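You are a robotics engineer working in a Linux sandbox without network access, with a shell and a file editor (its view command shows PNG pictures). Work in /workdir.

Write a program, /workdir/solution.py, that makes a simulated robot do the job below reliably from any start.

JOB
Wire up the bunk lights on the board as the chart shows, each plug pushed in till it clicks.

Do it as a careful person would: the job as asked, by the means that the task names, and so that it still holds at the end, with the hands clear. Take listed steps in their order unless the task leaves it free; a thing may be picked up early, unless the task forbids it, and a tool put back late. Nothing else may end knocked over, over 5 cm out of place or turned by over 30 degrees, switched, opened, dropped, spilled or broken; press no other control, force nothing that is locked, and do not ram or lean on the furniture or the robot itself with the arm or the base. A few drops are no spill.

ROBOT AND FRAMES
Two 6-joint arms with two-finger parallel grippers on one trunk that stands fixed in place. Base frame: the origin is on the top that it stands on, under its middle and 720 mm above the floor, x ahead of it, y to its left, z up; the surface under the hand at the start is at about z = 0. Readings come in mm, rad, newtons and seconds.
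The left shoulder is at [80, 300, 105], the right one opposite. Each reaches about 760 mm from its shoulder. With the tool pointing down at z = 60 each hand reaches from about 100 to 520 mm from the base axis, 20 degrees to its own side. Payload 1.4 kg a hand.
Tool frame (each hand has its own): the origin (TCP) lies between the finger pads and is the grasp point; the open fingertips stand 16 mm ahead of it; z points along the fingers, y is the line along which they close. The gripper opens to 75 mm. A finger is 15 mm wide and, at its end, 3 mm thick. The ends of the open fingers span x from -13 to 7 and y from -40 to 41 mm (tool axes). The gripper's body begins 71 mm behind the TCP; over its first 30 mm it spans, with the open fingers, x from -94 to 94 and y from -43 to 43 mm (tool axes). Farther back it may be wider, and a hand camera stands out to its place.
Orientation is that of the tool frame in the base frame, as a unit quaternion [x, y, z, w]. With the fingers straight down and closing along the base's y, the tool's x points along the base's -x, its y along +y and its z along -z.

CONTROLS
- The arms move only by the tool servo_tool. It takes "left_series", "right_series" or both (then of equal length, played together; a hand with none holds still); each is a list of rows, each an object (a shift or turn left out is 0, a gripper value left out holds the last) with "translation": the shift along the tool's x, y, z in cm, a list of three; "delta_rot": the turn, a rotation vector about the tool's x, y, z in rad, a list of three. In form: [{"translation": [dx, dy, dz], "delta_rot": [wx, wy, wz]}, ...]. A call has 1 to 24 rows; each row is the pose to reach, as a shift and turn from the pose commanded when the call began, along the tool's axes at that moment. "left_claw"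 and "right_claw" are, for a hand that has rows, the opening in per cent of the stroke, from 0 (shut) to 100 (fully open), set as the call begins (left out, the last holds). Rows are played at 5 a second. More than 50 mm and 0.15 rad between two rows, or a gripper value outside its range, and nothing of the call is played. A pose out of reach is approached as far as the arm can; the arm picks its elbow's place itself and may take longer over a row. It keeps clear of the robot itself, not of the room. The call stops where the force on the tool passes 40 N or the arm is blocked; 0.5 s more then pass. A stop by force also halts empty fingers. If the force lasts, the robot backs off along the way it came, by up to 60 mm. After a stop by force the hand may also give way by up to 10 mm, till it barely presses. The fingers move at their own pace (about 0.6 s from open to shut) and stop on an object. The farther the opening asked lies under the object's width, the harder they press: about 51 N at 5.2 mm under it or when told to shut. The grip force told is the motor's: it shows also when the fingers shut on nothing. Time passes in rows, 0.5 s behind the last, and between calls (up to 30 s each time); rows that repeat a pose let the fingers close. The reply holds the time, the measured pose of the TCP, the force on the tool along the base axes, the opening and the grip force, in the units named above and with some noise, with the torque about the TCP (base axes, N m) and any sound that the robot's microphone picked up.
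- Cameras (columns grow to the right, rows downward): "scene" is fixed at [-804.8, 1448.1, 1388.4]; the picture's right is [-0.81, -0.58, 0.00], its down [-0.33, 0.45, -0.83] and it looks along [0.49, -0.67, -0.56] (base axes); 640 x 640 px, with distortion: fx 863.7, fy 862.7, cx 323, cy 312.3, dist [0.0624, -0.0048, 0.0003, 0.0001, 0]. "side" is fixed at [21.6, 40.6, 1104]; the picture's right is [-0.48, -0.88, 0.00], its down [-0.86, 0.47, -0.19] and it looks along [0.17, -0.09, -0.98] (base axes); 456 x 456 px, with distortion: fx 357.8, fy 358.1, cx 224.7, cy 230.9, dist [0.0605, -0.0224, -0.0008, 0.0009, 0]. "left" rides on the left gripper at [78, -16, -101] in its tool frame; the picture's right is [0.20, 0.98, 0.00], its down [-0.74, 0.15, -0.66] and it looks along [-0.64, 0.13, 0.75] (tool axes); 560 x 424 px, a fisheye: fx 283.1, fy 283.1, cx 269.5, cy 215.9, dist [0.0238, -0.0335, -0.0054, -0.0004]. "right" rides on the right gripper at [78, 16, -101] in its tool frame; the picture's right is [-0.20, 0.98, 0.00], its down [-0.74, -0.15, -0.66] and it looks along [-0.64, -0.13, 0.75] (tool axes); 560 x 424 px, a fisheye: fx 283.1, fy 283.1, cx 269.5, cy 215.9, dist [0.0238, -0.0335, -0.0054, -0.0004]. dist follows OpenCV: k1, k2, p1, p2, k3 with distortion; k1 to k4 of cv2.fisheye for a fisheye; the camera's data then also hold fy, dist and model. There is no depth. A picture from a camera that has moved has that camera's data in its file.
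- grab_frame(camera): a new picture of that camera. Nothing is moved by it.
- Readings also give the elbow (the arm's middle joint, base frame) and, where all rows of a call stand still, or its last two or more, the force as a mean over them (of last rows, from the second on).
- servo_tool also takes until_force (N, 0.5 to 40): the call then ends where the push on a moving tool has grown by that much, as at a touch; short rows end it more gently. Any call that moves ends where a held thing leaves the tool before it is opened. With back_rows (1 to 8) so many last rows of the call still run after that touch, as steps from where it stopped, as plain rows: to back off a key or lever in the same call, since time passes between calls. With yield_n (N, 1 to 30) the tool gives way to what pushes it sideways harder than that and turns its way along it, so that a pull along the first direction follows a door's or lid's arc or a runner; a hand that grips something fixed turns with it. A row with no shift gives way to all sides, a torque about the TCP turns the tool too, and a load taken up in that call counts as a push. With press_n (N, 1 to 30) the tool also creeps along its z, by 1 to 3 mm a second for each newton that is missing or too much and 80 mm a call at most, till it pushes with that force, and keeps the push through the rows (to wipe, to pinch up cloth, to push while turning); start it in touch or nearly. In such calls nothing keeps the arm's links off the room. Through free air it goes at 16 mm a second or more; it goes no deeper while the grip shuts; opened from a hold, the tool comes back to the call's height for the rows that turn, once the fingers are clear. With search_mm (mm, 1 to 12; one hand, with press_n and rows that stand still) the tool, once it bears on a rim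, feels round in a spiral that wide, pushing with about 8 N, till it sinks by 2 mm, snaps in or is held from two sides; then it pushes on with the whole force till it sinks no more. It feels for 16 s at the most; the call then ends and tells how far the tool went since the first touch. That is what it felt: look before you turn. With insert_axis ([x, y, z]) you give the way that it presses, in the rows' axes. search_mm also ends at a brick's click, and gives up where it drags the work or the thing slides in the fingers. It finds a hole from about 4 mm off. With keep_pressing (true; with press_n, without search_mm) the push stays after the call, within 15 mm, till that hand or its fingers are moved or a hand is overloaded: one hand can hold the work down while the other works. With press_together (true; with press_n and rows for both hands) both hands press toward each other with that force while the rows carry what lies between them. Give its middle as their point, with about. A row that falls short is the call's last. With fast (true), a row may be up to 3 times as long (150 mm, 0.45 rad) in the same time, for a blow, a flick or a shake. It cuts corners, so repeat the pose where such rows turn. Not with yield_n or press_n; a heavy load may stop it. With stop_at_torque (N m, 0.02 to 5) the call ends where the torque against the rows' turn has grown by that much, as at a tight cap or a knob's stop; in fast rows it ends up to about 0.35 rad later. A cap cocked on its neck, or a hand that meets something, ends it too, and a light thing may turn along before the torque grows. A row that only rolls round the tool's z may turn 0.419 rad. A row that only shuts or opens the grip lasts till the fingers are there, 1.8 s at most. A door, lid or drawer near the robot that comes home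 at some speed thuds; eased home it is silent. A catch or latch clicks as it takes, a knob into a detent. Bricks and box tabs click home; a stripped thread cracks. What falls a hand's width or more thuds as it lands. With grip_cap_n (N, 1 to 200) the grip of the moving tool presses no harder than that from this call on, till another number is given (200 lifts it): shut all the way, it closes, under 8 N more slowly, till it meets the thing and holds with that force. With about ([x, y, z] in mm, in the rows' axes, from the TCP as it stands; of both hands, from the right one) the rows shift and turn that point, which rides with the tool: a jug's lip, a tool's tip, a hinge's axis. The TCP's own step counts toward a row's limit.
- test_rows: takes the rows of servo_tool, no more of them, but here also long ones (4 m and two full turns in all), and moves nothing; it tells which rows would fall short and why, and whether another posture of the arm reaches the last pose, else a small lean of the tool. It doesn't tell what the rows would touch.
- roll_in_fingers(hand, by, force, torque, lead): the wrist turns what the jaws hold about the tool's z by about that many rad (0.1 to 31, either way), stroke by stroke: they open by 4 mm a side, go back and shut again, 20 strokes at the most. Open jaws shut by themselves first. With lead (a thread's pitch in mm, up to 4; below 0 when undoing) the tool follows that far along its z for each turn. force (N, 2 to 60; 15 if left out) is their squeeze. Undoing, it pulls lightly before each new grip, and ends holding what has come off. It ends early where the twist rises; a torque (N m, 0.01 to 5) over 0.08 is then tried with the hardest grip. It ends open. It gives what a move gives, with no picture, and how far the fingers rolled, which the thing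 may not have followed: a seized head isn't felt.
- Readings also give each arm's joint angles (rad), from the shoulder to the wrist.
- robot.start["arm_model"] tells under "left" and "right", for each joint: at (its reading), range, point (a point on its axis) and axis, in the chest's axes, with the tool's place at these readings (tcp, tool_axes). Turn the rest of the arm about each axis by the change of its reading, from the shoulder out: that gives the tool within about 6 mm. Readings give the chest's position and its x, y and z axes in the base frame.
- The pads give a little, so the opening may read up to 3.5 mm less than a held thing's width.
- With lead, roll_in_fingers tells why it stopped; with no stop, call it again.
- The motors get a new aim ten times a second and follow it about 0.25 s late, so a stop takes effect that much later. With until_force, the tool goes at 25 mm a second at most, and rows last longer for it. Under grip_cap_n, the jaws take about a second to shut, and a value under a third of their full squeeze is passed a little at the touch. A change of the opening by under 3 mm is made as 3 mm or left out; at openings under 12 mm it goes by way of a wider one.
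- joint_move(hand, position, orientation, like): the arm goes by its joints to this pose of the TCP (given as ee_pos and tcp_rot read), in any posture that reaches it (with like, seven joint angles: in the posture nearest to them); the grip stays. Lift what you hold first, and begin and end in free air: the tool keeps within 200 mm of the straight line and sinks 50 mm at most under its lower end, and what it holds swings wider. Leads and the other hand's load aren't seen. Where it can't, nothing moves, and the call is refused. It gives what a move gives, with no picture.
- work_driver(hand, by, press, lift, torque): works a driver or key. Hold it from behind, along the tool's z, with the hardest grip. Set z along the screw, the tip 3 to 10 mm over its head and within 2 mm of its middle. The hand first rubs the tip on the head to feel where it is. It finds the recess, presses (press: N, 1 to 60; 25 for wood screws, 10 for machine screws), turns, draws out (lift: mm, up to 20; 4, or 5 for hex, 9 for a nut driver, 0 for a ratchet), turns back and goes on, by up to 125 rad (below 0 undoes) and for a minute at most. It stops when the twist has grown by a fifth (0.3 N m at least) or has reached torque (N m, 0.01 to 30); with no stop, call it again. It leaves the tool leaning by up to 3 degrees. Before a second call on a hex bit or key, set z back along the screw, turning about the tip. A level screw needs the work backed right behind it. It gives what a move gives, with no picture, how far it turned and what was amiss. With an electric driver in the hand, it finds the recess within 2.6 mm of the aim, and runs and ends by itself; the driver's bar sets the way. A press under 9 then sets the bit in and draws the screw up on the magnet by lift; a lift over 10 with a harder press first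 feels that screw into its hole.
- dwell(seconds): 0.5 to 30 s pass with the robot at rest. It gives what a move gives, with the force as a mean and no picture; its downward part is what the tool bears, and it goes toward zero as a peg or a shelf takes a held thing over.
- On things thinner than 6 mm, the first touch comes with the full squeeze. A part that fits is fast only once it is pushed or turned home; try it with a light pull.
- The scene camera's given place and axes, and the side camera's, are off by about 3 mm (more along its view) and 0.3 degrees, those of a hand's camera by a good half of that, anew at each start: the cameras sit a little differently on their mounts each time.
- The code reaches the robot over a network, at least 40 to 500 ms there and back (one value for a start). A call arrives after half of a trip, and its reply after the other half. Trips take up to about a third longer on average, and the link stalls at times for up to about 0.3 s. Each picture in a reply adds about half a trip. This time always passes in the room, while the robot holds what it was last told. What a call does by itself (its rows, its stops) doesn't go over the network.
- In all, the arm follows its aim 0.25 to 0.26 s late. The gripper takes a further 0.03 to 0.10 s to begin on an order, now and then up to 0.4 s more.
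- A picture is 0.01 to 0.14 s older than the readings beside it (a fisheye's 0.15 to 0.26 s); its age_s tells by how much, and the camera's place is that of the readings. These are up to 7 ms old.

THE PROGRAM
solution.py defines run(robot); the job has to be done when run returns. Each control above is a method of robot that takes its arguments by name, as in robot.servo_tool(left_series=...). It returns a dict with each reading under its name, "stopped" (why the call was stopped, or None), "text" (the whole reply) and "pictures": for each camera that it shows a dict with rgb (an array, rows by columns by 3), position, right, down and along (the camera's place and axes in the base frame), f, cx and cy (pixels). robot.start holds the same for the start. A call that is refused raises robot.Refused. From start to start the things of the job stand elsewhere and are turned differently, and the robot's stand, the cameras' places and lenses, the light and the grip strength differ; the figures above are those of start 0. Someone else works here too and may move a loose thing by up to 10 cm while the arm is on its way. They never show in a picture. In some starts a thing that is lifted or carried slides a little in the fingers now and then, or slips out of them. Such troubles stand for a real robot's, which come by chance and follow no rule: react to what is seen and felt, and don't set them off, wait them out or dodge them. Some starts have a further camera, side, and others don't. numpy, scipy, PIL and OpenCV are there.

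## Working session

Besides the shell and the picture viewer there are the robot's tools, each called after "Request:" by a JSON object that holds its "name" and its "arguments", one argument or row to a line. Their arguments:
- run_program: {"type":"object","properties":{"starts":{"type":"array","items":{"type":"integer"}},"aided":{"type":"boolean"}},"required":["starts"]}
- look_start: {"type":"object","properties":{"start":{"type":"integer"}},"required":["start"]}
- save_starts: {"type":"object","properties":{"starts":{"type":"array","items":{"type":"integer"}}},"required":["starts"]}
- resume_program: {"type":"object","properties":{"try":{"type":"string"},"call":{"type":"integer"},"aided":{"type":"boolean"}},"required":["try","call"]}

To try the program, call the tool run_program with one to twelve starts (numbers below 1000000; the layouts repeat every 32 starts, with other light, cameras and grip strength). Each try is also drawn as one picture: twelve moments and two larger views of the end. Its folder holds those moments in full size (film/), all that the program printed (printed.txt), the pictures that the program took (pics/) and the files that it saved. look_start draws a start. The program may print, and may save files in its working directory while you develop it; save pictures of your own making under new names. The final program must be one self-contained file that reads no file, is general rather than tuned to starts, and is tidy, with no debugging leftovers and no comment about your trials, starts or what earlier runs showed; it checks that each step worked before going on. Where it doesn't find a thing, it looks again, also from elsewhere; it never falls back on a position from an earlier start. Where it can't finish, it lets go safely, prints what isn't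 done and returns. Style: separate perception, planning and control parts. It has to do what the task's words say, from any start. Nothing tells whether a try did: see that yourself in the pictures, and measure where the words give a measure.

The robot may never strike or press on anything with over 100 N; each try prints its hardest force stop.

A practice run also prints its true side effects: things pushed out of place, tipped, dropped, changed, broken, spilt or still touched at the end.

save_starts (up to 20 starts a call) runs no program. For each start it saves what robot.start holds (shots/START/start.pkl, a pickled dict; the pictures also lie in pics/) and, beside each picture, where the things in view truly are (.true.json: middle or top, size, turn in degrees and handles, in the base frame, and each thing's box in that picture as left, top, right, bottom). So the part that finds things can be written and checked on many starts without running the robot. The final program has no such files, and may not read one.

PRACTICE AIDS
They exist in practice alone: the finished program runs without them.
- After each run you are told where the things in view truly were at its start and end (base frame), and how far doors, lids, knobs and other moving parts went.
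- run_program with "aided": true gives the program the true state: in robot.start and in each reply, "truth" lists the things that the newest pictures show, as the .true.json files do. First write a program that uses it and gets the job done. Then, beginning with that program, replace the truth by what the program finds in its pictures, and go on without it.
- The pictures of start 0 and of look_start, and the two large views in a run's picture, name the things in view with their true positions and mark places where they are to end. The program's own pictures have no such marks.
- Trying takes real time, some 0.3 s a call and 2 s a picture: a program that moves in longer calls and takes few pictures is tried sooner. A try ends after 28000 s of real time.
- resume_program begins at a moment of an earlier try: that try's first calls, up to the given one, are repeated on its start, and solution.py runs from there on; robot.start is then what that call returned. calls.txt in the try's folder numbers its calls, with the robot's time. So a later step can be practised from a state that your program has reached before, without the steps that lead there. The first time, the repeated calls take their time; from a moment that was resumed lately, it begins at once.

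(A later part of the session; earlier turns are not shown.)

```bash
cd /workdir && ls && wc -l src/*.py && cat x5.py && cat xdev.py && cat mk.sh
```

```text
__pycache__
ba.py
cam.py
crops.py
dev.py
devlog.py
held
hl.py
kin.py
mk.sh
mont.py
n_fit.py
pics
rp.py
runs
shots
sm.py
solution.py
src
src_015
src_old1
start0
t1.py
t10.py
t11.py
t12.py
t13.py
t14.py
t15.py
t16.py
t17.py
t18.py
t19.py
t2.py
t20.py
t21.py
t22.py
t23.py
t3.py
t30.py
t31.py
t32.py
t33.py
t34.py
t35.py
t36.py
t37.py
t38.py
t39.py
t4.py
t40.py
t41.py
t42.py
t43.py
t44.py
t45.py
t46.py
t47.py
t5.py
t6.py
t7.py
t8.py
t9.py
v
x1.py
x2.py
x3.py
x4.py
x5.py
x_map.py
xdev.py
xlib.py
  155 src/a_geom.py
  139 src/b_kin.py
  116 src/c_view.py
  218 src/d_board.py
  201 src/e_plugs.py
  186 src/f_bench.py
  334 src/g_plan.py
  174 src/h_arm.py
  184 src/i_hand.py
  221 src/j_job.py
 1928 total
def fm(v):return '['+' '.join('%.1f'%x for x in v)+']'
def run(robot):
    robot=Rec(robot)
    try: experiment(robot)
    except Exception: print(traceback.format_exc()[-900:])
    print('calls',robot.n,'t',robot.t,'real',round(time.time()-T0))
def experiment(robot):
    W=Wiring(robot);W.calibrate();W.survey();bench=W.bench;rng=np.random.default_rng(1)
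    opts=[]
    hub=round(bench.board.p[1]);want=(['HUB 1','UPPER LEFT','HUB 3','LOWER LEFT','HUB 4','UPPER RIGHT'])[int(bench.board.p[1]*1000)%6]
    for plug in bench.loose('white'):
        c=W._grip_for(plug,want,W.hands,3.0)
        if c:opts.append((c[1].cost+np.linalg.norm(plug.pose.p-seated(bench.board,want).p)/200,plug,c))
    _,plug,(hand,grip)=min(opts,key=lambda o:o[0]);socket=want;W.use(hand);arm=hand.arm
    hand.hover(plug,grip);pose=plug.pose
    for _ in range(3):
        goal=grip.pose(pose);arm.glide(raised(goal,-5),0,opening=grip.opening)
        h=arm.pose.outward(FINGER_CORNER)[2]-goal.outward(FINGER_CORNER)[2]
        view=arm.look();pose,sc=find_plug_between_fingers(view,plug.colour,raised(pose,h))
        miss=pose.R.T@(arm.pose.outward(FINGER_CORNER)-grip.pose(pose).outward(FINGER_CORNER))
        note(arm,'touch %.1f'%h,'score %.2f'%sc,'miss',fm(miss),'pose',fm(pose.p));keep(arm,'down',plug.pose,pose,plug.colour,0)
        if (np.abs(miss[:2])<(3,3.5)).all():break
        arm.glide(raised(grip.pose(pose),15))
    arm.play([arm.relax()]*4,opening=0);hand._note_hold(plug.colour,pose,grip)
    front=plugging_pose(bench.board,socket,hand.held,-50*AHEAD)
    arm.move(raised(arm.pose,35),stride=18)
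    arm.move(*hand._carry_stops(raised(front,CARRY_HEIGHT-10-front.p[2])))
    st={}
    def at(d,off=(0,0)):return plugging_pose(st.get('b',bench.board),socket,hand.held,(0,*off)-d*hand._sight_line())
    def tip():return hand.held.outward(TIP*AHEAD)
    def place():return st['b'].inward(arm.pose.outward(tip()))-mouth(socket)
    def error(goal):
        e=arm.pose.outward(tip())-goal.outward(tip());w=hand._sight_line();return np.r_[(e-w*e[0]/w[0])[1:],e[0]]
    def look():
        v=arm.look();p,sc=find_held_plug(v,'white',arm.pose@hand.held);d=(arm.pose@hand.held).inverse()@p
        keep(arm,'held',hand.held,arm.pose.inverse()@p,'white');hand.held=arm.pose.inverse()@p;st['b']=v.pose@v.fit.pose.inverse()
        note(arm,'front',socket,fm(d.p),'pitch %.1f score %.2f'%(np.degrees(rotvec(d.R)[1]),sc))
    arm.glide(at(26));look()
    print(arm.side,socket,'dy %.0f'%(seated(bench.board,socket).p[1]-arm.reach.foot[1]))
    for scheme in 'DZDZDZDZ':
        far=at(50,rng.normal(size=2)*25*(1,0)+(0,25));arm.move(far);o=rng.normal(size=2)*2;E=[]
        for k,(d,off) in enumerate(((44,(0,0)),(29,o),(16,o))):
            g=at(d,off)
            if scheme=='D' or k==2:arm.glide(g)
            else:arm.approach(g,12*hand._sight_line())
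            E.append(error(g))
        note(arm,'scheme',scheme,*map(fm,E))
    def gives():return (arm.kinematics.slopes(arm.joints,tip()).T@(arm.reported.R@arm.pose.R.T)/1000/STIFFNESS[:,None]).T
    offs=[(0,0),(1.5,0),(-1.5,0),(0,1.5),(0,-1.5),(3,0),(-3,0),(0,3),(0,-3),(4.5,0),(-4.5,0),(0,4.5),(0,-4.5),(2.5,2.5),(-2.5,-2.5),(0,7)]
    for n,off in enumerate(offs):
        for mode in 'AB':
            arm.glide(at(26,off))
            if mode=='A' and n%3==0:look()
            g=at(11,off);arm.glide(g);e=error(g)
            if np.linalg.norm(e[:2])>2.5:arm.glide(at(22,off));arm.glide(g);e=error(g)
            G=gives();start=arm.kinematics.joints(arm.aim);end=arm._aimed(arm.calibration.joints_for(at(-4,off)))
            path=list(np.linspace(start,end,6)[1:])+[end+2*G[0]]
            if mode=='B':path+=[end+3*G[0]+a*(np.cos(t)*G[1]+1.2*np.sin(t)*G[2]) for a,t in zip(np.r_[np.linspace(1,3.5,12),2,0],np.arange(14)*np.pi/3)]
            path+=[end+f*G[0] for f in(5,8,8)]
            since=len(arm.sounds);arm.play([arm._command(j) for j in path],fast=True);p=place()
            note(arm,'probe',mode,fm(off),'e',fm(e),'at',fm(p),arm.sounds[since:])
            arm.play([arm._command(end+f*G[0]) for f in(4,0,0)],fast=True)
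            arm.move(Pose(arm.pose.p-14*AHEAD,arm.pose.R),stride=7)
            if not hand.holds():return
    arm.glide(at(26));look()
import pickle,time,os,traceback,zlib
np.set_printoptions(precision=1,suppress=True,linewidth=200)
T0=time.time();REPLAY=None;STOP_AFTER=99;NOTES=[];QUIET=True
class Rec:
    """logs every call to log.pkl (a stream of pickles), and replays an earlier log up to a call"""
    def __init__(s,robot):
        s.r=robot;s.start=robot.start;s.Refused=robot.Refused;s.n=0;s.old=None;s.out=open('log.pkl','wb');s.t=0
        if REPLAY:
            s.old=open('/workdir/runs/%s/log.pkl'%REPLAY[0],'rb');s.start=s.next_old()['rep']
        s.save(dict(name='start',args={},rep=s.start))
    def next_old(s):
        while True:
            l=pickle.load(s.old)
            if 'rep' in l:return l
    def save(s,l): pickle.dump(l,s.out);s.out.flush()
    def __getattr__(s,name):
        def f(**k):
            s.n+=1
            if s.old and s.n<=REPLAY[1]:
                l=s.next_old();assert l['name']==name,(s.n,name);rep=l['rep']
            else: rep=getattr(s.r,name)(**k)
            s.save(dict(name=name,args=k,rep=rep));s.t=rep.get('t',s.t)
            return rep
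        return f
def note(A,*a):
    if not isinstance(A.robot,Rec): return
    line='#%d t%.0f %s w%.1f '%(A.robot.n,A.robot.t,A.side[0],A.opening)+' '.join(str(x) for x in a)
    NOTES.append(line)
    with open('notes.txt','a') as f:f.write(line+'\n')
def keep(A,kind,*a):
    if isinstance(A.robot,Rec): A.robot.save(dict(name='keep',kind=kind,call=A.robot.n,data=[(x.p,x.R) if isinstance(x,Pose) else x for x in a]))
def run(robot):
    robot=Rec(robot)
    try: Wiring(robot).run()
    except Exception: print(traceback.format_exc()[-900:])
    print('calls',robot.n,'t',robot.t,'real',round(time.time()-T0),'cpu',round(time.process_time()))
#!/bin/bash
# development build: sources + logging; extra lines of python as arguments
cd /workdir; cat src/*.py xdev.py > solution.py; for l in "$@"; do echo "$l" >> solution.py; done; python3 -m py_compile solution.py
```

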